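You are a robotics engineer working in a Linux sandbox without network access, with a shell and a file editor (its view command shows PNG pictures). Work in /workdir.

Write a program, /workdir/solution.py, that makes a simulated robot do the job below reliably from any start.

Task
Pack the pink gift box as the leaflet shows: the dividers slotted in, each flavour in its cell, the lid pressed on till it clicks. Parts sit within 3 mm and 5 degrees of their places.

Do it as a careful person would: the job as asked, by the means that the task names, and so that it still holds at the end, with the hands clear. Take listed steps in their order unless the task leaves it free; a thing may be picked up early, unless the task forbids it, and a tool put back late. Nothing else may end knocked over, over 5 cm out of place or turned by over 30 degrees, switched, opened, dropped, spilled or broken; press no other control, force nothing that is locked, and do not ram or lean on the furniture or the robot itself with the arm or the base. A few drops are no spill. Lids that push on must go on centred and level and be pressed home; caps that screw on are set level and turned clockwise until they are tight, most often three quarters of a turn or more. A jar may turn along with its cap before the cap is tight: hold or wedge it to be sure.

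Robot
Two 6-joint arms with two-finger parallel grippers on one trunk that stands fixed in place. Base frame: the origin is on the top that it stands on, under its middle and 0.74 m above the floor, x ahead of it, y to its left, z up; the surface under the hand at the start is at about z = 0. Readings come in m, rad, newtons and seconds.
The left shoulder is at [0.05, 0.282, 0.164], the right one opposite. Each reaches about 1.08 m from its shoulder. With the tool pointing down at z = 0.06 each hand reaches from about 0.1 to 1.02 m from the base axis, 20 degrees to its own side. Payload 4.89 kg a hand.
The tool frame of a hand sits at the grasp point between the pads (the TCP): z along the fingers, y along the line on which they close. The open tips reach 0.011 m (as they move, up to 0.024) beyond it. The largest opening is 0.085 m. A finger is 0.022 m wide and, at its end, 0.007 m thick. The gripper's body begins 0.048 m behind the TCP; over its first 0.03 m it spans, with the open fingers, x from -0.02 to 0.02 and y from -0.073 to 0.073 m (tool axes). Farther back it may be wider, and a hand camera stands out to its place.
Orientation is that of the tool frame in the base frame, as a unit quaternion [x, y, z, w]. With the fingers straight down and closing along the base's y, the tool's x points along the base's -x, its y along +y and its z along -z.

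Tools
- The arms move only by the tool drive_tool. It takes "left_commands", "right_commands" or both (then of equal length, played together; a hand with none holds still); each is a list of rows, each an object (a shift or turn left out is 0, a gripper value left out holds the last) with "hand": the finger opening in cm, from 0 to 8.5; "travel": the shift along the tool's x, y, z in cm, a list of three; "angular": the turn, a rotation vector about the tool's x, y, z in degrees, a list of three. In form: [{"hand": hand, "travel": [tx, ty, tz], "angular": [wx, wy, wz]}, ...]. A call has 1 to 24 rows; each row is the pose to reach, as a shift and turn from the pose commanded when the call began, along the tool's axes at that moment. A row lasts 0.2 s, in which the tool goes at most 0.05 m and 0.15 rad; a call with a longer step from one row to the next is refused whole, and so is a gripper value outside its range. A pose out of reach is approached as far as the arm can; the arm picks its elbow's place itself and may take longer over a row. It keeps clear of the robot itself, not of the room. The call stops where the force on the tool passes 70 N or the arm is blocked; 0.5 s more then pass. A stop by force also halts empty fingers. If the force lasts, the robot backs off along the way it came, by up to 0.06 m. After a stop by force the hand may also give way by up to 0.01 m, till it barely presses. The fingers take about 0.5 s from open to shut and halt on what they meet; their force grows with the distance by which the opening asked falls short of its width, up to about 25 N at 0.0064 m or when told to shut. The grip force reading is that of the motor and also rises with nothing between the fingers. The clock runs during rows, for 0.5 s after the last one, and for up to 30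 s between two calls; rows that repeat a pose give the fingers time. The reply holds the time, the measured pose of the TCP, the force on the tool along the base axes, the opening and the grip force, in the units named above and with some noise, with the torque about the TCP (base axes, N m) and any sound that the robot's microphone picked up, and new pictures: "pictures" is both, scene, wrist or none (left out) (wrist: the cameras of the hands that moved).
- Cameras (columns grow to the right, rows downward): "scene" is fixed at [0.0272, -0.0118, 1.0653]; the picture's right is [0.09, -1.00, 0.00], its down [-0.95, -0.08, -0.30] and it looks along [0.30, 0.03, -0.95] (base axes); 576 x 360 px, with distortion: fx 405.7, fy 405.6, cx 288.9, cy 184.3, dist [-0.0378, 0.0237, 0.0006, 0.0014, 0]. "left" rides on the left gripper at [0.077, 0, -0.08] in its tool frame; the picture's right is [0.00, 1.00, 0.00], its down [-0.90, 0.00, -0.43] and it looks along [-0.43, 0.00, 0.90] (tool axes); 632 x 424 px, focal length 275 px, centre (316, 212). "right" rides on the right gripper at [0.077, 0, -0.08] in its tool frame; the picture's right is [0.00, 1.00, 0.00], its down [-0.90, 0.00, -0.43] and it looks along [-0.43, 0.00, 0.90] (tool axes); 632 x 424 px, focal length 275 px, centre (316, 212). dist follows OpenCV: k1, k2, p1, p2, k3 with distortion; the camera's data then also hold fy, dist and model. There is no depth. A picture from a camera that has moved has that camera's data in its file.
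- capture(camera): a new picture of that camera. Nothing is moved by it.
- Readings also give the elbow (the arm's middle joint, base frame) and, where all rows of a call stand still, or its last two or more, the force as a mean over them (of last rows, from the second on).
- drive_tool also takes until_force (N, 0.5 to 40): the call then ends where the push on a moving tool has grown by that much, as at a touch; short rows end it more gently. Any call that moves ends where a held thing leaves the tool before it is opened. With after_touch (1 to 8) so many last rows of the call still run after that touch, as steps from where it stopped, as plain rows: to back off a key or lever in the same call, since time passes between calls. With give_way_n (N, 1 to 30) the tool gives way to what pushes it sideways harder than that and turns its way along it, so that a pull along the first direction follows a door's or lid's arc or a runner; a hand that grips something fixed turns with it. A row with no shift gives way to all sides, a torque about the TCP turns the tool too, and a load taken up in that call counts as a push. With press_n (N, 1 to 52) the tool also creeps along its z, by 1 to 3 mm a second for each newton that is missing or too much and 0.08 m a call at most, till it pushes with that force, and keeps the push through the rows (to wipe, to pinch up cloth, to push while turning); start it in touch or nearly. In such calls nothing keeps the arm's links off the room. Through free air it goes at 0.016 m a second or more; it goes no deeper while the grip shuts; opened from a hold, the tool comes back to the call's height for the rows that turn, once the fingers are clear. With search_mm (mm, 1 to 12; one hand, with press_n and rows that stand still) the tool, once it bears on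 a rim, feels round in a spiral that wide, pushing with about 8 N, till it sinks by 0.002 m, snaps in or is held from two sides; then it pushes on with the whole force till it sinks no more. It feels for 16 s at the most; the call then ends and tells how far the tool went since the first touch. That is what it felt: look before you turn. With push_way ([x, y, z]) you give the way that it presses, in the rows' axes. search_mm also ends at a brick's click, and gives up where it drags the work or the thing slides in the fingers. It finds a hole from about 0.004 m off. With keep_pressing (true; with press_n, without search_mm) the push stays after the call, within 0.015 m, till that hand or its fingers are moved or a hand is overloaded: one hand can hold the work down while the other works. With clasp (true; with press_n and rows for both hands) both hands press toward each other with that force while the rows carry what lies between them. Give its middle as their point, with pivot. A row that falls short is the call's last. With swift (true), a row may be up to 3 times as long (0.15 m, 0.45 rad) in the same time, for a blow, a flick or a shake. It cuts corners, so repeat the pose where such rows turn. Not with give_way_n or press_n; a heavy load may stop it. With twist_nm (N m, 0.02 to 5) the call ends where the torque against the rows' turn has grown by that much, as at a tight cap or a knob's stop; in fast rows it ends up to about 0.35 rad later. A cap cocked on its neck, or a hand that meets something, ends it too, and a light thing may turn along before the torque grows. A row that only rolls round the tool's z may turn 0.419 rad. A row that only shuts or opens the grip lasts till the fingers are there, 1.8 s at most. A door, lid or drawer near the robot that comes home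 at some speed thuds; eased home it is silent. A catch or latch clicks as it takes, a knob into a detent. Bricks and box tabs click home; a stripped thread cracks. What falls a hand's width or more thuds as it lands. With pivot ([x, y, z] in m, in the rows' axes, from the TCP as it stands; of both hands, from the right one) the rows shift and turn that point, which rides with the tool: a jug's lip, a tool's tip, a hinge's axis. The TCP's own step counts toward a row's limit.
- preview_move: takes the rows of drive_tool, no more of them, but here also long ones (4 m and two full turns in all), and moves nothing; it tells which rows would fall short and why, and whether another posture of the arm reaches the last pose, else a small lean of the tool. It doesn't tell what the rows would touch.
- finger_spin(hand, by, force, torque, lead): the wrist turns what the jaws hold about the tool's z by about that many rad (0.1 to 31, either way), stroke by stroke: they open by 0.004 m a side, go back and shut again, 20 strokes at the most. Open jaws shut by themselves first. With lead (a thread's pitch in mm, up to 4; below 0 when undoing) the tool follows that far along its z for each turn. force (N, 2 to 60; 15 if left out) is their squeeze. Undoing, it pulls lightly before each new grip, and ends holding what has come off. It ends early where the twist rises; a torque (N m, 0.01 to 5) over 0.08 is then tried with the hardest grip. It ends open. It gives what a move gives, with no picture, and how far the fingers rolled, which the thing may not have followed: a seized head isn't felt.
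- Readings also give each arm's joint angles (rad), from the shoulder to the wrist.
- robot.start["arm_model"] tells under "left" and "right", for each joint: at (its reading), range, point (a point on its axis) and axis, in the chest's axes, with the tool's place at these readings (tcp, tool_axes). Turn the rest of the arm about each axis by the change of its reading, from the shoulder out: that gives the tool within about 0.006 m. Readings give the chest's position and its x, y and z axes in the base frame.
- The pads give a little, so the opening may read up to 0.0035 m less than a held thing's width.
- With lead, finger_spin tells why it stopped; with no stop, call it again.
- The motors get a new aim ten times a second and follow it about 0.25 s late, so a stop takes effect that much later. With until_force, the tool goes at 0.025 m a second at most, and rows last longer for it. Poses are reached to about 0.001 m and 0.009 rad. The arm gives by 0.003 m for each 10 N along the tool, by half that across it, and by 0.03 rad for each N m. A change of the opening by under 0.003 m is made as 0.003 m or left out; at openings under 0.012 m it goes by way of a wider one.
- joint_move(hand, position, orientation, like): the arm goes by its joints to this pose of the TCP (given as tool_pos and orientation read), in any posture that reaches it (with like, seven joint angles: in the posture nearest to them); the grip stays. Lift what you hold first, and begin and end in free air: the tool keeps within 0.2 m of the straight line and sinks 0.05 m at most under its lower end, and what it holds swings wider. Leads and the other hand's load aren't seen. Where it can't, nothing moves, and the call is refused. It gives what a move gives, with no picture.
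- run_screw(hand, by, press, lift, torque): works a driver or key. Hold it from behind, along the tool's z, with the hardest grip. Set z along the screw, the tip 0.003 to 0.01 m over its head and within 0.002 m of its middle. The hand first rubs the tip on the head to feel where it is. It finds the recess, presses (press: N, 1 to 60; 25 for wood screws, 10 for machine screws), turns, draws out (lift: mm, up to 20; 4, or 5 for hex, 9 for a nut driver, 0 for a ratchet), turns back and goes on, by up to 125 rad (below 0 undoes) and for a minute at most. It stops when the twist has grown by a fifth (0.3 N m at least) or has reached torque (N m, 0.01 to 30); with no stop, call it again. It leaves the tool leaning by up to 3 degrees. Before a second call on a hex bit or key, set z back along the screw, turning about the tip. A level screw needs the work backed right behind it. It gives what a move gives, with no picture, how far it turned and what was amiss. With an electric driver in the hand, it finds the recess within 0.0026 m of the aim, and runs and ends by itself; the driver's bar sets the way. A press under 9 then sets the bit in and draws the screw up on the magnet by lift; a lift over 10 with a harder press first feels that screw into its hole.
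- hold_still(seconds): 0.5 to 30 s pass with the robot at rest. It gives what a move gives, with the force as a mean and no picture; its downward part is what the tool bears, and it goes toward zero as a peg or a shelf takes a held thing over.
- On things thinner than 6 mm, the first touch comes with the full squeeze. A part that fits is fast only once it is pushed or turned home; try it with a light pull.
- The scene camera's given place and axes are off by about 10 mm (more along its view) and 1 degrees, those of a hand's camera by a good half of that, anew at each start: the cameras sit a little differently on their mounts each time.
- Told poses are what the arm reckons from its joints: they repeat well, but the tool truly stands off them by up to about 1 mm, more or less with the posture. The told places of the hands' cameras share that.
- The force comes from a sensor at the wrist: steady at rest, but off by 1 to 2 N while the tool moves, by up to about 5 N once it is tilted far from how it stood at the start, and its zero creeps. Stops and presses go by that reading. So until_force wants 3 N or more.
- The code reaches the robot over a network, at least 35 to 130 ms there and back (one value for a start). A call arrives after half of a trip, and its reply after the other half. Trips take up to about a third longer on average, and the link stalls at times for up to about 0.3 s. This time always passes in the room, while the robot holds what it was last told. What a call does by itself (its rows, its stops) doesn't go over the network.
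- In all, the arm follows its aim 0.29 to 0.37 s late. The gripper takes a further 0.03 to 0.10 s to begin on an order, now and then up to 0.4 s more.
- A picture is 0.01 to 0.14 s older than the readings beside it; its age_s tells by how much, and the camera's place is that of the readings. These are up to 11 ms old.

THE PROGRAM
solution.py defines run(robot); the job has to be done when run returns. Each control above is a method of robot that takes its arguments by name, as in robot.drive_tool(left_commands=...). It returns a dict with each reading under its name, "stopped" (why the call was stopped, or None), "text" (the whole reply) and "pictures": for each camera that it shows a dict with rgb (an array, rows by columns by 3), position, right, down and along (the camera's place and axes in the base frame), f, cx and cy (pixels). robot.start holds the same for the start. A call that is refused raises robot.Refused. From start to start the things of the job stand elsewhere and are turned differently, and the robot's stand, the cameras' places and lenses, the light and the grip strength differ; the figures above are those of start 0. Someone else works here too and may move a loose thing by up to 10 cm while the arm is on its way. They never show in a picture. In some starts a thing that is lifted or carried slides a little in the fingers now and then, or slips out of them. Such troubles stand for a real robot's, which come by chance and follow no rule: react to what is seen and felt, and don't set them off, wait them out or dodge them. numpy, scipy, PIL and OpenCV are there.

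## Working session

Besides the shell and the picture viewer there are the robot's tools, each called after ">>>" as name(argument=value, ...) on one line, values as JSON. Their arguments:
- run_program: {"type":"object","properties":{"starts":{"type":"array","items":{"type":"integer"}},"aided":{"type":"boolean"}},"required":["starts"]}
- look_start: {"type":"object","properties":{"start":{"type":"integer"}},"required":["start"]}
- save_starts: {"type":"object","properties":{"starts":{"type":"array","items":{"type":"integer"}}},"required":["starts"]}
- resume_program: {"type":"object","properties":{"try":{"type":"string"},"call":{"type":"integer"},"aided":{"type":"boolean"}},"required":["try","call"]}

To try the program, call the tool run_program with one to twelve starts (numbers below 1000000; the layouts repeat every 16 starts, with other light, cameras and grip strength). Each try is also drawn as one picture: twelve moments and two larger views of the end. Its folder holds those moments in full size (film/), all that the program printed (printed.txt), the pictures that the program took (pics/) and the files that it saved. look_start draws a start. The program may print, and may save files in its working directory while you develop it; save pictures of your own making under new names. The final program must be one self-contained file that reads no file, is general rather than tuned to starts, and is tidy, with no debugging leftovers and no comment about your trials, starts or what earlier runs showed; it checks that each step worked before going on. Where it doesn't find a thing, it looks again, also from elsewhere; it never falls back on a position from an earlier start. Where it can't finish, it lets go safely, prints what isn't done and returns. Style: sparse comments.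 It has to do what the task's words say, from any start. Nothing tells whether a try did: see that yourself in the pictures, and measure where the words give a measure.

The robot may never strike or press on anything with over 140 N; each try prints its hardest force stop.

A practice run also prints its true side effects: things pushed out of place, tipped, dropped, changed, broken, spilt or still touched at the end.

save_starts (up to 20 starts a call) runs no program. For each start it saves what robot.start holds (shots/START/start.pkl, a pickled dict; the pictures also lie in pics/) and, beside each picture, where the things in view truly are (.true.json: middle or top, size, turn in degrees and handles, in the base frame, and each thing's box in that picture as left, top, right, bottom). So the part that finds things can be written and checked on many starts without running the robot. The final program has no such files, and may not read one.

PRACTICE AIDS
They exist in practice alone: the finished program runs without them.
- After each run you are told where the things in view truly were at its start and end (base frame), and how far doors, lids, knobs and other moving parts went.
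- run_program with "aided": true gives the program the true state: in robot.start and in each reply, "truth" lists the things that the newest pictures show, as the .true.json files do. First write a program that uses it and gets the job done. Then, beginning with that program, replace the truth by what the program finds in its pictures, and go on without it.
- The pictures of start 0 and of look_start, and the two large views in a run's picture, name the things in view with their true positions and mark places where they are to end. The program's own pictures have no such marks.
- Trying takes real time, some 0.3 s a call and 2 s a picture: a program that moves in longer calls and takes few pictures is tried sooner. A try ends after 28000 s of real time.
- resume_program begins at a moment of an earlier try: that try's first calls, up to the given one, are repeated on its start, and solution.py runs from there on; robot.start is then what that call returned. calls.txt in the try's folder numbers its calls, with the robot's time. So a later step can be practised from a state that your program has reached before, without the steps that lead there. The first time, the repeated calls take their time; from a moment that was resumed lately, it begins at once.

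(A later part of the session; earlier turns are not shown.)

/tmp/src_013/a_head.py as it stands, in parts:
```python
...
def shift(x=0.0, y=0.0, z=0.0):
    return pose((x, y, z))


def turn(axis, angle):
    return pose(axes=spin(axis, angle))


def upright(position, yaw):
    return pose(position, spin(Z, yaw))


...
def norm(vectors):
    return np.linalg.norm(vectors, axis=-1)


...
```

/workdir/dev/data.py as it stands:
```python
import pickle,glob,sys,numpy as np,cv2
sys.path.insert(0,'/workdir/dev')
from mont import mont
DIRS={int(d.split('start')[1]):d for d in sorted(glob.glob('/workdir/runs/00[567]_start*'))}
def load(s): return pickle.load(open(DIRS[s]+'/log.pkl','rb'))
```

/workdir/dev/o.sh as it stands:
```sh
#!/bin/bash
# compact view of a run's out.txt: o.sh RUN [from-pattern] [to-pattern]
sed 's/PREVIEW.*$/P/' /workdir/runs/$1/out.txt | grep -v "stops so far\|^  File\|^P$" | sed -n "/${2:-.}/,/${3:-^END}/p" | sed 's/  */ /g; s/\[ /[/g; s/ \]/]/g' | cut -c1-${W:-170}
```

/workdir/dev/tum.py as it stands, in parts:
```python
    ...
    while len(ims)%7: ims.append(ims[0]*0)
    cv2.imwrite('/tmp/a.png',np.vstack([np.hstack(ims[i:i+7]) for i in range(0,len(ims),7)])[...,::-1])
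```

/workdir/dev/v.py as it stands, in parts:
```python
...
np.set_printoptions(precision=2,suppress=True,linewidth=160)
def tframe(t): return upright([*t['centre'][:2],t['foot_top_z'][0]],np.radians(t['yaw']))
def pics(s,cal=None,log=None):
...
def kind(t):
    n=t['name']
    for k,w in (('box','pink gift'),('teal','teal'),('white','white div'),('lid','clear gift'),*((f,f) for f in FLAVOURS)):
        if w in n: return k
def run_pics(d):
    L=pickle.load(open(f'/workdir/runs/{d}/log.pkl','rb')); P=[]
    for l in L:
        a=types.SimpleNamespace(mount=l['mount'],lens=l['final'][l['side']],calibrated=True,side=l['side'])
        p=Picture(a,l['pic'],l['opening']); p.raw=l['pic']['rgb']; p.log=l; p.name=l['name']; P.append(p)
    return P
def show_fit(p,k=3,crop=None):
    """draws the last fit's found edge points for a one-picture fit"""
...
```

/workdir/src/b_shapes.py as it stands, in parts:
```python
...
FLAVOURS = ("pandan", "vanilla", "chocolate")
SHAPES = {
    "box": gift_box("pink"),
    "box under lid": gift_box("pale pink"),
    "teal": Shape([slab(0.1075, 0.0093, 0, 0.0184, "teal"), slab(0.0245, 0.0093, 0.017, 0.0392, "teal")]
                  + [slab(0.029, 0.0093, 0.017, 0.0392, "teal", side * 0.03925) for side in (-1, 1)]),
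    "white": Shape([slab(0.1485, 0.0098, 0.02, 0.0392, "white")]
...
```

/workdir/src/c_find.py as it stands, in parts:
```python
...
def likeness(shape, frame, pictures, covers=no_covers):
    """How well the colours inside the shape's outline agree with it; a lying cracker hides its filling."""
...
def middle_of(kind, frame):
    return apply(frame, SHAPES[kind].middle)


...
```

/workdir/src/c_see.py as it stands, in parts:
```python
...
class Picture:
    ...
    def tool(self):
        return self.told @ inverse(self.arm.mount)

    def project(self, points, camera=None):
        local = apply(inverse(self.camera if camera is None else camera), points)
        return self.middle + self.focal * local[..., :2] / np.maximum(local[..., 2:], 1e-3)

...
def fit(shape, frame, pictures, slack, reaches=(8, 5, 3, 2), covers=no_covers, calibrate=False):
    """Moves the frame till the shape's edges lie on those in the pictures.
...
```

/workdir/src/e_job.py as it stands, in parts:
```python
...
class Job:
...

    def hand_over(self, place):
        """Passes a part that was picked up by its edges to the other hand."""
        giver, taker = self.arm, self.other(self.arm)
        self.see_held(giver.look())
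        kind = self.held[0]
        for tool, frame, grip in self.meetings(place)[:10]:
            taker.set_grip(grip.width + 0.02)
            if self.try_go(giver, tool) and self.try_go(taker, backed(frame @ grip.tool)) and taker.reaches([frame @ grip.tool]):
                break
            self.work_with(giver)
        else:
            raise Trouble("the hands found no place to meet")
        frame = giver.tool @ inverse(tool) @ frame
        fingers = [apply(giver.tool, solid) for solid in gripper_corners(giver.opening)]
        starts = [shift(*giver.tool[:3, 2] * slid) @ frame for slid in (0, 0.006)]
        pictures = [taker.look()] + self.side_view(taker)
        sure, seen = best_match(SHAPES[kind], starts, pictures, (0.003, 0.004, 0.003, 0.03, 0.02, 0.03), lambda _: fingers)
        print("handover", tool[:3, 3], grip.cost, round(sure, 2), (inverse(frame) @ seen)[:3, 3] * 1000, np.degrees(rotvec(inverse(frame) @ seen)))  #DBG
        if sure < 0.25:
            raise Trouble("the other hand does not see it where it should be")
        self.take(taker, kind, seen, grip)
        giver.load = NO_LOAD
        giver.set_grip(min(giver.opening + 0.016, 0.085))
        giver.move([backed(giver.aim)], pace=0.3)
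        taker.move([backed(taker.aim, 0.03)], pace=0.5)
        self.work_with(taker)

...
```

>>> run_program(starts=[6,12,15,1], aided=true)

```text
start 6: the program ran to its end; ended at 2219 s after 1816 calls; force stops 0; side effects: none; picture: runs/020_start6/film.png
truly, at the start (base frame, m): pink gift box middle [0.339, -0.036, 0.023], turned -7.0 degrees; long white divider middle [0.378, -0.165, 0.02], turned 164.0 degrees; long white divider middle [0.13, -0.187, 0.02], turned 39.0 degrees; pandan filled cracker middle [0.26, 0.22, 0.039], turned -73.0 degrees; vanilla filled cracker middle [0.316, 0.237, 0.039], turned -73.0 degrees; chocolate filled cracker middle [0.205, 0.203, 0.039], turned -73.0 degrees; pandan filled cracker middle [0.288, 0.128, 0.039], turned -73.0 degrees; vanilla filled cracker middle [0.344, 0.145, 0.039], turned -73.0 degrees; chocolate filled cracker middle [0.233, 0.112, 0.039], turned -73.0 degrees; clear gift box lid middle [0.499, -0.345, 0.032], turned 100.0 degrees; gift box leaflet middle [0.584, -0.021, 0.133], turned -94.0 degrees; cracker rack middle [0.274, 0.174, 0.012], turned -73.0 degrees; divider rack middle [0.275, -0.295, 0.01], turned -90.0 degrees; drink middle [0.395, -0.515, 0.02], turned -90.0 degrees
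truly, at the end (base frame, m): 
truly, parts that move: snack box left lid wing turns from 90 (shut) to 0 (open) degrees: 0 at the start, 0 to 0 on the way, 0 at the end; snack box front wall turns from 90 (shut) to 0 (open) degrees: 90 at the start, 90 to 90 on the way, 90 at the end
vanilla: it could not be picked up
Stopped, as the vanilla part could not be packed. Not packed: vanilla, chocolate, chocolate, lid.
END cpu 210 real 2739

start 12: the program ran to its end; ended at 1549 s after 1317 calls; force stops 0; side effects: none; picture: runs/020_start12/film.png
truly, at the start (base frame, m): pink gift box middle [0.316, 0.074, 0.023], turned 90.0 degrees; short teal divider middle [0.11, 0.039, 0.02], turned 175.0 degrees; long white divider middle [0.076, -0.167, 0.02], turned -37.0 degrees; long white divider middle [0.218, 0.08, 0.02], turned -81.0 degrees; pandan filled cracker middle [0.216, 0.338, 0.039], turned -75.0 degrees; vanilla filled cracker middle [0.272, 0.353, 0.039], turned -75.0 degrees; pandan filled cracker middle [0.241, 0.245, 0.039], turned -75.0 degrees; vanilla filled cracker middle [0.297, 0.26, 0.039], turned -75.0 degrees; chocolate filled cracker middle [0.185, 0.23, 0.039], turned -75.0 degrees; clear gift box lid middle [0.491, -0.295, 0.032], turned 162.0 degrees; gift box leaflet middle [0.539, 0.061, 0.133], turned -90.0 degrees; cracker rack middle [0.228, 0.291, 0.012], turned -75.0 degrees
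truly, at the end (base frame, m): pink gift box middle [0.315, 0.076, 0.023], turned 88.0 degrees; short teal divider middle [0.315, 0.075, 0.024], turned 179.0 degrees; long white divider middle [0.333, 0.075, 0.024], turned -92.0 degrees; long white divider middle [0.297, 0.076, 0.024], turned -92.0 degrees; pandan filled cracker middle [0.314, 0.036, 0.035], turned -92.0 degrees; vanilla filled cracker middle [0.272, 0.353, 0.039], turned -75.0 degrees; chocolate filled cracker middle [0.16, 0.323, 0.039], turned -75.0 degrees; pandan filled cracker middle [0.278, 0.109, 0.055], turned -91.0 degrees; vanilla filled cracker middle [0.291, 0.28, 0.039], turned -76.0 degrees; chocolate filled cracker middle [0.185, 0.23, 0.039], turned -75.0 degrees; clear gift box lid middle [0.491, -0.295, 0.032], turned 162.0 degrees; snack box tuck flap middle [0.329, -0.69, 0.248], turned to 0.0 degrees (shut 90.0, open 0.0); snack box lid middle [0.329, -0.69, 0.143], turned to 0.0 degrees (shut 90.0, open 0.0); snack box left lid wing middle [0.329, -0.565, 0.146], turned to 0.0 degrees (shut 90.0, open 0.0); snack box right lid wing middle [0.329, -0.815, 0.146], turned to 0.0 degrees (shut 90.0, open 0.0); snack box back wall middle [0.329, -0.69, 0.036], turned to 90.0 degrees (shut 90.0, open 0.0)
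truly, parts that move: snack box tuck flap turns from 90 (shut) to 0 (open) degrees: 0 at the start, 0 to 0 on the way, 0 at the end; snack box lid turns from 90 (shut) to 0 (open) degrees: 0 at the start, 0 to 0 on the way, 0 at the end; snack box right lid wing turns from 90 (shut) to 0 (open) degrees: 0 at the start, 0 to 0 on the way, 0 at the end; snack box back wall turns from 90 (shut) to 0 (open) degrees: 90 at the start, 90 to 90 on the way, 90 at the end; snack box left wall top turns from 90 (shut) to 0 (open) degrees: 90 at the start, 90 to 90 on the way, 90 at the end; snack box right wall top turns from 90 (shut) to 0 (open) degrees: 90 at the start, 90 to 90 on the way, 90 at the end; snack box left lid wing turns from 90 (shut) to 0 (open) degrees: 0 at the start, 0 to 0 on the way, 0 at the end; snack box left outer wall turns from 90 (shut) to 0 (open) degrees: 89.6 at the start, 89.6 to 89.6 on the way, 89.6 at the end
pandan: it does not sit in its place
Stopped, as the pandan part could not be packed. Not packed: pandan, vanilla, vanilla, chocolate, chocolate, lid.
END cpu 184 real 2089

start 15: the program ran to its end; ended at 1908 s after 1470 calls; force stops 0; side effects: none; picture: runs/020_start15/film.png
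truly, at the start (base frame, m): pink gift box middle [0.281, 0.006, 0.023], turned 83.0 degrees; short teal divider middle [0.141, -0.057, 0.02], turned 4.0 degrees; long white divider middle [0.075, -0.236, 0.02], turned -61.0 degrees; pandan filled cracker middle [0.303, 0.278, 0.039], turned -55.0 degrees; vanilla filled cracker middle [0.351, 0.311, 0.039], turned -55.0 degrees; chocolate filled cracker middle [0.255, 0.245, 0.039], turned -55.0 degrees; pandan filled cracker middle [0.358, 0.199, 0.039], turned -55.0 degrees; vanilla filled cracker middle [0.405, 0.232, 0.039], turned -55.0 degrees; chocolate filled cracker middle [0.31, 0.166, 0.039], turned -55.0 degrees; clear gift box lid middle [0.393, -0.189, 0.032], turned -93.0 degrees; gift box leaflet middle [0.574, 0.03, 0.133], turned -90.0 degrees; divider rack middle [0.239, -0.212, 0.01], turned -88.0 degrees; cracker rack middle [0.33, 0.239, 0.012], turned -55.0 degrees
truly, at the end (base frame, m): pink gift box middle [0.281, 0.005, 0.023], turned 83.0 degrees; short teal divider middle [0.281, 0.005, 0.024], turned -7.0 degrees; long white divider middle [0.299, 0.003, 0.024], turned -97.0 degrees; long white divider middle [0.263, 0.007, 0.024], turned -97.0 degrees; pandan filled cracker middle [0.402, 0.007, 0.011], turned -88.0 degrees; vanilla filled cracker middle [0.351, 0.311, 0.039], turned -55.0 degrees; pandan filled cracker middle [0.276, -0.035, 0.035], turned -97.0 degrees; vanilla filled cracker middle [0.405, 0.232, 0.039], turned -55.0 degrees; chocolate filled cracker middle [0.31, 0.166, 0.039], turned -55.0 degrees; clear gift box lid middle [0.393, -0.189, 0.032], turned -93.0 degrees; snack box tuck flap middle [0.329, -0.69, 0.248], turned to 0.0 degrees (shut 90.0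, open 0.0); snack box lid middle [0.329, -0.69, 0.143], turned to 0.0 degrees (shut 90.0, open 0.0); snack box left lid wing middle [0.329, -0.565, 0.146], turned to 0.0 degrees (shut 90.0, open 0.0); snack box right lid wing middle [0.329, -0.815, 0.146], turned to 0.0 degrees (shut 90.0, open 0.0); snack box back wall middle [0.329, -0.69, 0.036], turned to 90.0 degrees (shut 90.0, open 0.0); snack box left wall top middle [0.255, -0.586, 0.071], turned to 90.0 degrees (shut 90.0, open 0.0)
truly, parts that move: snack box right lid wing turns from 90 (shut) to 0 (open) degrees: 0 at the start, 0 to 0 on the way, 0 at the end; snack box right wall top turns from 90 (shut) to 0 (open) degrees: 90 at the start, 90 to 90 on the way, 90 at the end; snack box left outer wall turns from 90 (shut) to 0 (open) degrees: 89.6 at the start, 89.6 to 89.6 on the way, 89.6 at the end; snack box right inner wall turns from 90 (shut) to 0 (open) degrees: 90 at the start, 90 to 90 on the way, 90 at the end; snack box left lid wing turns from 90 (shut) to 0 (open) degrees: 0 at the start, 0 to 0 on the way, 0 at the end; snack box lid turns from 90 (shut) to 0 (open) degrees: 0 at the start, 0 to 0 on the way, 0 at the end; snack box back wall turns from 90 (shut) to 0 (open) degrees: 90 at the start, 90 to 90 on the way, 90 at the end; snack box left wall top turns from 90 (shut) to 0 (open) degrees: 90 at the start, 90 to 90 on the way, 90 at the end
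pandan: the fingers did not get it
Stopped, as the pandan part could not be packed. Not packed: pandan, vanilla, vanilla, chocolate, chocolate, lid.
END cpu 204 real 2471

start 1: the program ran to its end; ended at 2007 s after 1904 calls; force stops 0; side effects: none; picture: runs/020_start1/film.png
truly, at the start (base frame, m): pink gift box middle [0.358, 0.017, 0.023], turned 128.0 degrees; short teal divider middle [0.149, -0.32, 0.005], turned -1.0 degrees; long white divider middle [0.161, 0.113, 0.02], turned -131.0 degrees; long white divider middle [0.252, -0.196, 0.028], turned -84.0 degrees; pandan filled cracker middle [0.348, 0.293, 0.039], turned -97.0 degrees; vanilla filled cracker middle [0.405, 0.285, 0.039], turned -97.0 degrees; chocolate filled cracker middle [0.29, 0.3, 0.039], turned -97.0 degrees; pandan filled cracker middle [0.336, 0.197, 0.039], turned -97.0 degrees; vanilla filled cracker middle [0.393, 0.19, 0.039], turned -97.0 degrees; chocolate filled cracker middle [0.278, 0.205, 0.039], turned -97.0 degrees; clear gift box lid middle [0.402, -0.205, 0.032], turned -99.0 degrees; gift box leaflet middle [0.617, 0.014, 0.133], turned -89.0 degrees; cracker rack middle [0.342, 0.245, 0.012], turned -97.0 degrees; divider rack middle [0.212, -0.2, 0.01], turned -84.0 degrees
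truly, at the end (base frame, m): pink gift box middle [0.356, 0.017, 0.023], turned 128.0 degrees; short teal divider middle [0.356, 0.017, 0.024], turned -142.0 degrees; long white divider middle [0.341, 0.006, 0.024], turned 128.0 degrees; long white divider middle [0.371, 0.028, 0.024], turned 128.0 degrees; vanilla filled cracker middle [0.237, -0.036, 0.011], turned -135.0 degrees; pandan filled cracker middle [0.304, 0.023, 0.035], turned -51.0 degrees; vanilla filled cracker middle [0.393, 0.19, 0.039], turned -97.0 degrees; clear gift box lid middle [0.402, -0.205, 0.032], turned -99.0 degrees; snack box tuck flap middle [0.379, -0.69, 0.248], turned to 0.0 degrees (shut 90.0, open 0.0); snack box lid middle [0.379, -0.69, 0.143], turned to 0.0 degrees (shut 90.0, open 0.0); snack box left lid wing middle [0.379, -0.565, 0.146], turned to 0.0 degrees (shut 90.0, open 0.0); snack box right lid wing middle [0.379, -0.815, 0.146], turned to 0.0 degrees (shut 90.0, open 0.0); snack box left wall top middle [0.305, -0.586, 0.071], turned to 90.0 degrees (shut 90.0, open 0.0); snack box back wall middle [0.379, -0.69, 0.036], turned to 90.0 degrees (shut 90.0, open 0.0); snack box right wall top middle [0.305, -0.794, 0.071], turned to 90.0 degrees (shut 90.0, open 0.0); snack box left inner wall middle [0.305, -0.589, 0.037], turned to 90.0 degrees (shut 90.0, open 0.0)
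truly, parts that move: snack box tuck flap turns from 90 (shut) to 0 (open) degrees: 0 at the start, 0 to 0 on the way, 0 at the end; snack box lid turns from 90 (shut) to 0 (open) degrees: 0 at the start, 0 to 0 on the way, 0 at the end; snack box left lid wing turns from 90 (shut) to 0 (open) degrees: 0 at the start, 0 to 0 on the way, 0 at the end; snack box left outer wall turns from 90 (shut) to 0 (open) degrees: 89.6 at the start, 89.6 to 89.6 on the way, 89.6 at the end; snack box left wall top turns from 90 (shut) to 0 (open) degrees: 90 at the start, 90 to 90 on the way, 90 at the end; snack box back wall turns from 90 (shut) to 0 (open) degrees: 90 at the start, 90 to 90 on the way, 90 at the end; snack box right lid wing turns from 90 (shut) to 0 (open) degrees: 0 at the start, 0 to 0 on the way, 0 at the end; snack box right wall top turns from 90 (shut) to 0 (open) degrees: 90 at the start, 90 to 90 on the way, 90 at the end
vanilla: it could not be picked up
Stopped, as the vanilla part could not be packed. Not packed: vanilla, vanilla, chocolate, chocolate, lid.
END cpu 240 real 2590
```

```bash
cd /workdir; python dev/res.py 020_start6 020_start12 | cut -c1-3800
```

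```text
020_start12 |teal R <17/65 teal: DROPPED> R taps3 |whit R <28/133 white: DROPPED> R taps10 |whit R <39/215 white: DROPPED> R |pand Rf <50/279 pandan: DROPPED> Rf |pand Rf <61/341 pandan: DROPPED> Rfe close0.44 held0.55 <69/386 missed [-0.32 0.23 0.49] [ 0.73 3.74 -2.73]> <69/386 pandan: the fingers did not get it> <69/386 STOP stopped in row 10 (right hand): the held thing left the tool; the> <69/386 pandan: it slipped out of the fingers> Re close0.63 held0.55 <77/434 missed [-0.3 -0.09 -0.22] [ 0.6 4.36 -4.09]> <77/434 pandan: the fingers did not get it> Re Re Re Re Re Re Re Re close0.5 Re Re close0.62 Re close0.58 Re Re close0.59 Re <105/554 pandan: it could not be picked up> Re close0.62 Re close0.46 R close0.27 Re Re Re Re Re Re close0.64 Re Re Re close0.54 Re close0.49 Lfe close0.61 <135/675 pandan: it could not be picked up> Lfe Lfe Lfe Lfe Lfe Lfe Lfe Lfe Lfe Lfe close0.56 Lfe Lfe close0.64 Lfe Lfe <163/779 pandan: it could not be picked up> Lfe close0.62 Lf close0.36 Lfe Lfe Lfe Lfe close0.57 Lfe Lfe close0.59 Lfe Lfe close0.61 Lfe Lfe Lfe Lfe <194/897 pandan: it could not be picked up> Lfe close0.56 Lfe close0.5 Lf close0.26 Lfe Lfe close0.6 Lfe Lfe close0.6 Lfe Lfe close0.6 Lfe Lfe close0.59 Lfe Lfe close0.63 Lfe <224/1014 pandan: it could not be picked up> Lfe Lfe Lfe close0.6 Lfe Lfe close0.62 Lfe close0.6 Lf close0.27 Lfe Lfe Lfe Lfe Lfe Lfe close0.58 Lfe <254/1128 pandan: it could not be picked up> Lfe close0.62 Lfe Lfe Lfe Lfe Lfe Lfe Lfe Lfe close0.55 Re Re Re Re Re close0.64 <282/1235 pandan: it could not be picked up> Re Re Re held0.59 taps5 seat0.58 <296/1315 pandan: it does not sit in its place> <296/1315 Stopped, as the pandan part could not be packed. Not packed: pandan, v> <296/1315 END cpu 184 real 2089>
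020_start6 |teal R <17/64 ODD 72 drive_tool [('heard', 'thud')]> <17/64 teal: DROPPED> R taps1 |whit Lf <28/131 white: DROPPED> Lf taps2 |whit Lf <39/197 ODD 205 drive_tool [('heard', 'thud')]> <39/197 white: DROPPED> Lfe |pand R <53/279 pandan: DROPPED> Rf |pand Rfe close0.6 Rfe close0.58 <66/350 pandan: DROPPED> Rfe close0.46 Rfe close0.37 Rfe close0.42 Rfe close0.34 Rfe close0.45 Rfe close0.33 Rfe close0.5 held0.47 <95/467 missed [-0.56 0.44 0.4 ] [ 0.19 -2.32 -1.63]> <95/467 pandan: the fingers did not get it> Re Re Re close0.58 held0.62 |vani L <111/566 vanilla: DROPPED> L |vani Le close0.56 <122/628 vanilla: DROPPED> Le held0.35 held0.43 <130/673 missed [-0.19 0.31 0.45] [0.28 0.16 0.42]> <130/673 vanilla: the fingers did not get it> Le Le Le Le close0.57 Le Le Le Le Le Le Le Le Le close0.61 Le <158/814 vanilla: it could not be picked up> Le close0.61 Le Le close0.63 Le Le Le Le Le Le Le close0.57 Le Le close0.62 Le Le <186/927 vanilla: it could not be picked up> Le Le Le Le close0.64 Le Le close0.64 Le Le Le Le Le close0.57 Le Le Le <214/1038 vanilla: it could not be picked up> Le Le Le Le Le Le Le Le Le Le Le Le Le Le close0.58 <242/1149 vanilla: it could not be picked up> Le Le Le Le Le Le Le close0.58 Le Le Le Le close0.61 Le Le Le <270/1256 vanilla: it could not be picked up> Le Le Le Le Le Le close0.48 Le Le Le Le Le close0.63 Le Le close0.61 Le <298/1368 vanilla: it could not be picked up> Le Le Le Le close0.56 Le Le Le Le Le Le Le close0.59 Le Le Le <326/1480 vanilla: it could not be picked up> Le close0.64 Le Le Le Le Le Le Le Le Le Le Le close0.58 Le Le close0.58 <354/1591 vanilla: it could not be picked up> Le Le Le Le Le Le Le Le Le close0.62 Le Le close0.64 Le Le close0.59 Le <382/1702 vanilla: it could not be picked up> Le Le Le close0.64 Le Le Le Le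 Le Le close0.59 Le Le Le Le Le <410/1812 vanilla: it could not be picked up> <410/1812 Stopped, as the vanilla part could not be packed. Not packed: vanilla,> <410/1812 END cpu 210 real 2739>
```

```bash
cd /workdir && W=190 dev/o.sh 020_start12 '61/341' '93/' | head -70
```

```text
sed: -e expression #1, char 5: unknown command: '3'
```

```bash
cd /workdir && W=190 dev/o.sh 020_start12 '61.341' '\[93.' | head -70
```

```text
[60/338] [61/341] close 0.79 [1.5 2.71 0.11] [2.44 -1.07 0.51] [279.25 204.7 14.72]
gripped 0.0211 16.8 [-0.97 0.75 0.]
pandan: DROPPED
[62/353] [63/356] [64/359] noted lid [(0.99, [0.492, -0.294, 0.0], '')]
noted pandan [(0.85, [0.319, 0.204, 0.014], 'lying'), (0.5, [0.315, 0.024, 0.015], ''), (0.49, [0.147, 0.322, 0.049], 'lying'), (0.44, [0.176, 0.222, 0.065], 'lying')]
noted vanilla [(0.88, [0.273, 0.352, 0.007], ''), (0.86, [0.291, 0.28, 0.008], '')]
noted chocolate [(0.84, [0.16, 0.322, 0.007], ''), (0.75, [0.185, 0.23, 0.007], '')]
plan pandan right 2.65 0.11 0.083 [319.02 203.64 13.64]
[65/364] [66/367] close 0.44 [-0.22 -1.28 0.51] [-0.35 1.66 -2.42] [318.48 203.66 12.36]
gripped 0.0601 10.8 [-0.49 0.19 1.08]
[67/373] held 0.55 [0.57 -1.75 0.33] [0.09 -0.06 -1.28]
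held 0.88 [2.9 -10.08 -1.36] [-0.02 0.24 25.29]
[68/383] [69/386] handover [0.28 -0.14 0.17] 0.0 0.39 [-0.63 -0.24 -6.76] [0.42 -0.24 1.47]
gripped 0.026 33.4 [-1.83 -4.73 2.94]
missed [-0.32 0.23 0.49] [0.73 3.74 -2.73]
pandan: the fingers did not get it
STOP stopped in row 10 (right hand): the held thing left the tool; the commanded pose is now the measured one []
pandan: it slipped out of the fingers
[70/404] [71/407] [72/410] noted lid [(0.99, [0.492, -0.294, 0.0], ''), (0.26, [0.449, 0.058, 0.0], '')]
noted pandan [(0.86, [0.328, -0.099, 0.011], 'lying'), (0.5, [0.254, -0.111, 0.011], 'lying'), (0.49, [0.147, 0.322, 0.049], 'lying'), (0.44, [0.176, 0.222, 0.065], 'lying'), (0.37, [0.311, 
noted vanilla [(0.88, [0.273, 0.352, 0.007], ''), (0.86, [0.291, 0.28, 0.008], '')]
noted chocolate [(0.84, [0.16, 0.322, 0.007], ''), (0.75, [0.185, 0.23, 0.007], '')]
plan pandan right 0.9 0.11 0.083 [328.04 -98.51 10.55]
[73/415] [74/418] close 0.63 [-0.15 0.91 -0.43] [-0.35 -0.07 2.15] [327.76 -98.87 11.46]
gripped 0.0601 10.6 [-0.48 0.2 1.4]
[75/424] held 0.55 [2.75 -4.92 0.52] [-0.16 -0.32 -0.39]
held 0.8 [2.45 -10.68 -0.11] [-0.04 0.35 25.1]
[76/431] [77/434] handover [0.28 -0.14 0.17] 0.0 0.41 [-0.17 -3.36 -7.12] [1.17 0.03 1.56]
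gripped 0.0239 36.3 [-2.52 -4.76 3.36]
missed [-0.3 -0.09 -0.22] [0.6 4.36 -4.09]
pandan: the fingers did not get it
plan pandan right 0.9 0.11 0.083 [318.43 -101.57 11.]
[78/455] [79/458] close 0.76 [0.93 6.94 0.57] [0.13 1.07 15.31] [318.18 -100.5 17.94]
plan pandan right 0.9 0.11 0.083 [318.18 -100.5 17.94]
[80/462] [81/465] close 0.69 [3.23 -7.63 0.67] [-0.25 -0.95 -13.42] [314.94 -96.46 11.43]
plan pandan right 0.9 0.11 0.083 [314.94 -96.46 11.43]
[82/469] [83/472] close 0.71 [-2.88 5.36 0.59] [-4.35 -0.56 10.76] [317.51 -98.2 16.69]
plan pandan right 0.9 0.11 0.083 [317.51 -98.2 16.69]
[84/476] [85/479] close 0.72 [0.45 -4.93 -0.78] [3.76 1.3 -9.73] [316.15 -97.4 11.93]
plan pandan right 0.9 0.11 0.083 [316.15 -97.4 11.93]
[86/483] [87/486] close 0.73 [-2.15 6.89 0.34] [-5.33 -0.66 14.29] [318.12 -98.96 18.72]
plan pandan right 0.9 0.11 0.083 [360.49 -98.03 12.9]
[88/491] [89/494] close 0.7 [-0.53 0.55 3.59] [7.39 -2.44 14.19] [358.47 -95.43 14.54]
plan pandan right 0.9 0.11 0.083 [358.47 -95.43 14.54]
[90/498] [91/501] close 0.73 [1.88 6.88 -0.26] [10.2 -0.78 14.56] [358.87 -97.07 21.48]
plan pandan right 0.9 0.11 0.083 [358.87 -97.07 21.48]
[92/505] [93/508] close 0.5 [7.18 6.45 -1.28] [3.99 0.98 16.33] [356.9 -100.86 30.22]
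```

```bash
cd /workdir/dev && cat > k19.py <<'E'
from v import *
import sys
P=run_pics(sys.argv[1]); ims=[]
for i in map(int,sys.argv[2:]):
    p=P[i]; T=[t for t in p.log['truth'] if kind(t) in FLAVOURS]
    tgt=(p.tool@shift(z=0 if p.log['held'] and p.name=='hand_over' and 0 else 0.06))[:3,3]
    t=min(T,key=lambda t:norm(t['centre']-tgt)); print(i,p.name,p.log['side'],t['centre'],t['tilt'],t['yaw'],t['foot_top_z'],p.tool[:3,3]*1000,p.tool[:3,2])
    u,v_=p.project(np.array(t['centre'])).astype(int); r=105
    im=cv2.copyMakeBorder(p.raw,r,r,r,r,cv2.BORDER_CONSTANT)[max(v_,0):max(v_,0)+2*r,max(u,0):max(u,0)+2*r]
    im=cv2.resize(im,(420,420),interpolation=cv2.INTER_CUBIC); cv2.putText(im,str(i),(2,16),0,0.6,(0,0,255),2); ims.append(im)
while len(ims)%3: ims.append(ims[0]*0)
cv2.imwrite('/tmp/a.png',np.vstack([np.hstack(ims[i:i+3]) for i in range(0,len(ims),3)])[...,::-1])
E
python k19.py 020_start12 65 66 67 68 69 75 78 79 80
```

```text
65 fetch right [0.29, 0.193, 0.016] 171 -67.0 [0.0, 0.032] [290.71 192.49 104.93] [ 0.    0.01 -1.  ]
66 side_view right [0.29, 0.193, 0.016] 171 -67.0 [0.0, 0.032] [337.6  211.3  104.32] [ 0.    0.01 -1.  ]
67 hand_over right [0.289, 0.192, 0.11] 170 -66.0 [0.094, 0.126] [291.47 189.84 118.78] [-0.02  0.04 -1.  ]
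68 hand_over left [0.278, -0.135, 0.163] 142 90.0 [0.136, 0.191] [274.24 -83.76 269.65] [ 0.01 -0.33 -0.95]
69 side_view left [0.278, -0.135, 0.163] 142 90.0 [0.136, 0.191] [ 273.43 -131.11  286.55] [ 0.01 -0.32 -0.95]
75 hand_over right [0.353, -0.081, 0.105] 180 124.0 [0.094, 0.116] [353.39 -82.82 118.56] [-0.02  0.03 -1.  ]
78 fetch right [0.337, -0.076, 0.01] 179 136.0 [-0.001, 0.021] [339.88 -79.86 103.55] [ 0.  0. -1.]
79 side_view right [0.337, -0.076, 0.01] 179 136.0 [-0.001, 0.021] [ 304.54 -115.18  102.4 ] [ 0.  0. -1.]
80 fetch right [0.337, -0.076, 0.01] 179 136.0 [-0.001, 0.021] [356.93 -95.69 106.8 ] [-0.19  0.18 -0.97]
```

View /tmp/a.png

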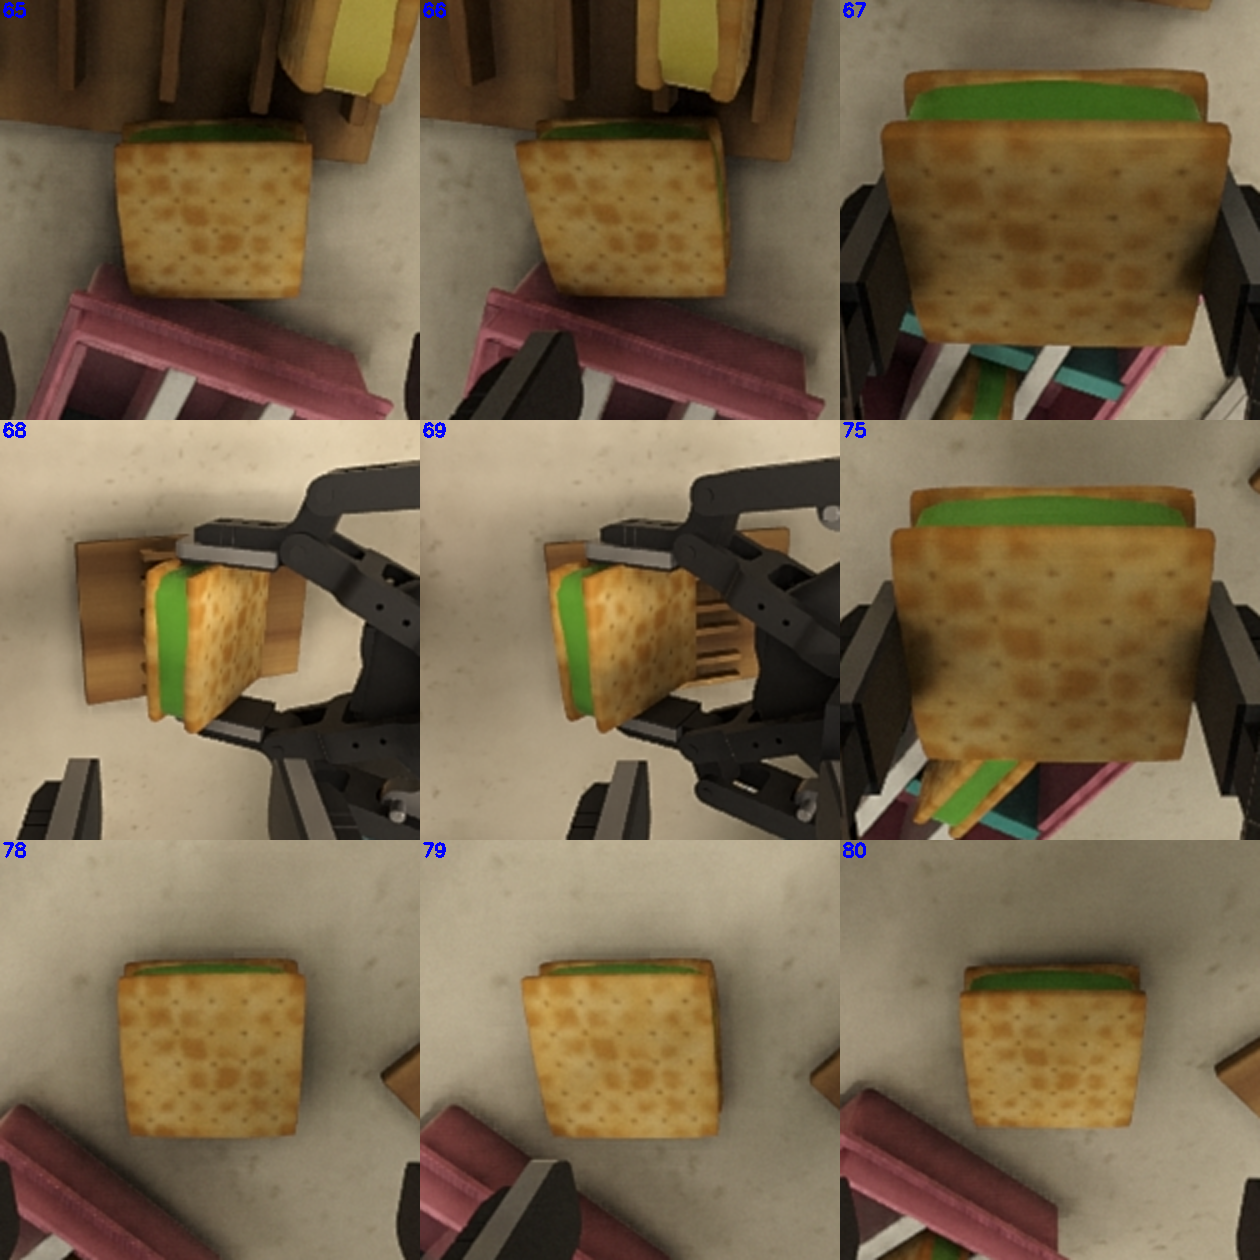

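```bash
cd /workdir/dev && cat > k20.py <<'E'
from v import *
import sys
P=run_pics(sys.argv[1]); ims=[]
for i in map(int,sys.argv[2:]):
    p=P[i]; T=[t for t in p.log['truth'] if kind(t) in FLAVOURS]
    tgt=(p.tool@shift(z=0.06))[:3,3]
    t=min(T,key=lambda t:norm(t['centre']-tgt)); k=kind(t)
    F=upright(t['centre'],np.radians(t['yaw']))@turn(X,np.pi/2)@shift(*-SHAPES[k].middle)
    sh=SHAPES[k]
    f,q=fit(sh,F,[p],(0.002,0.002,0.002,0.003,0.03,0.003),(5,3,2))
    print(i,t['centre'],t['tilt'],t['size'],'q',round(q,2),(middle_of(k,f)-t['centre'])*1000,likeness(sh,f,[p]))
    im=show_fit(p,3)
    u,v_=p.project(np.array(t['centre'])).astype(int); r=100 if p.log['held'] else 66
    im=im[3*(v_-r):3*(v_+r),3*(u-r):3*(u+r)]
    im=cv2.resize(im,(600,600),interpolation=cv2.INTER_CUBIC); cv2.putText(im,str(i),(2,16),0,0.6,(0,0,255),2); ims.append(im)
while len(ims)%2: ims.append(ims[0]*0)
cv2.imwrite('/tmp/a.png',np.vstack([np.hstack(ims[i:i+2]) for i in range(0,len(ims),2)])[...,::-1])
E
python k20.py 020_start12 75 78 79 80
```

```text
75 [0.353, -0.081, 0.105] 180 [0.061, 0.061, 0.022] q 0.51 [ 0.71 -0.03 -0.55] 0.945121
78 [0.337, -0.076, 0.01] 179 [0.061, 0.061, 0.022] q 0.63 [ 0.05 -0.29 -0.75] 0.95941114
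79 [0.337, -0.076, 0.01] 179 [0.061, 0.061, 0.022] q 0.63 [ 0.51 -0.89 -0.25] 0.96263784
80 [0.337, -0.076, 0.01] 179 [0.061, 0.061, 0.022] q 0.69 [-0.51  0.64 -1.42] 0.95426863
```

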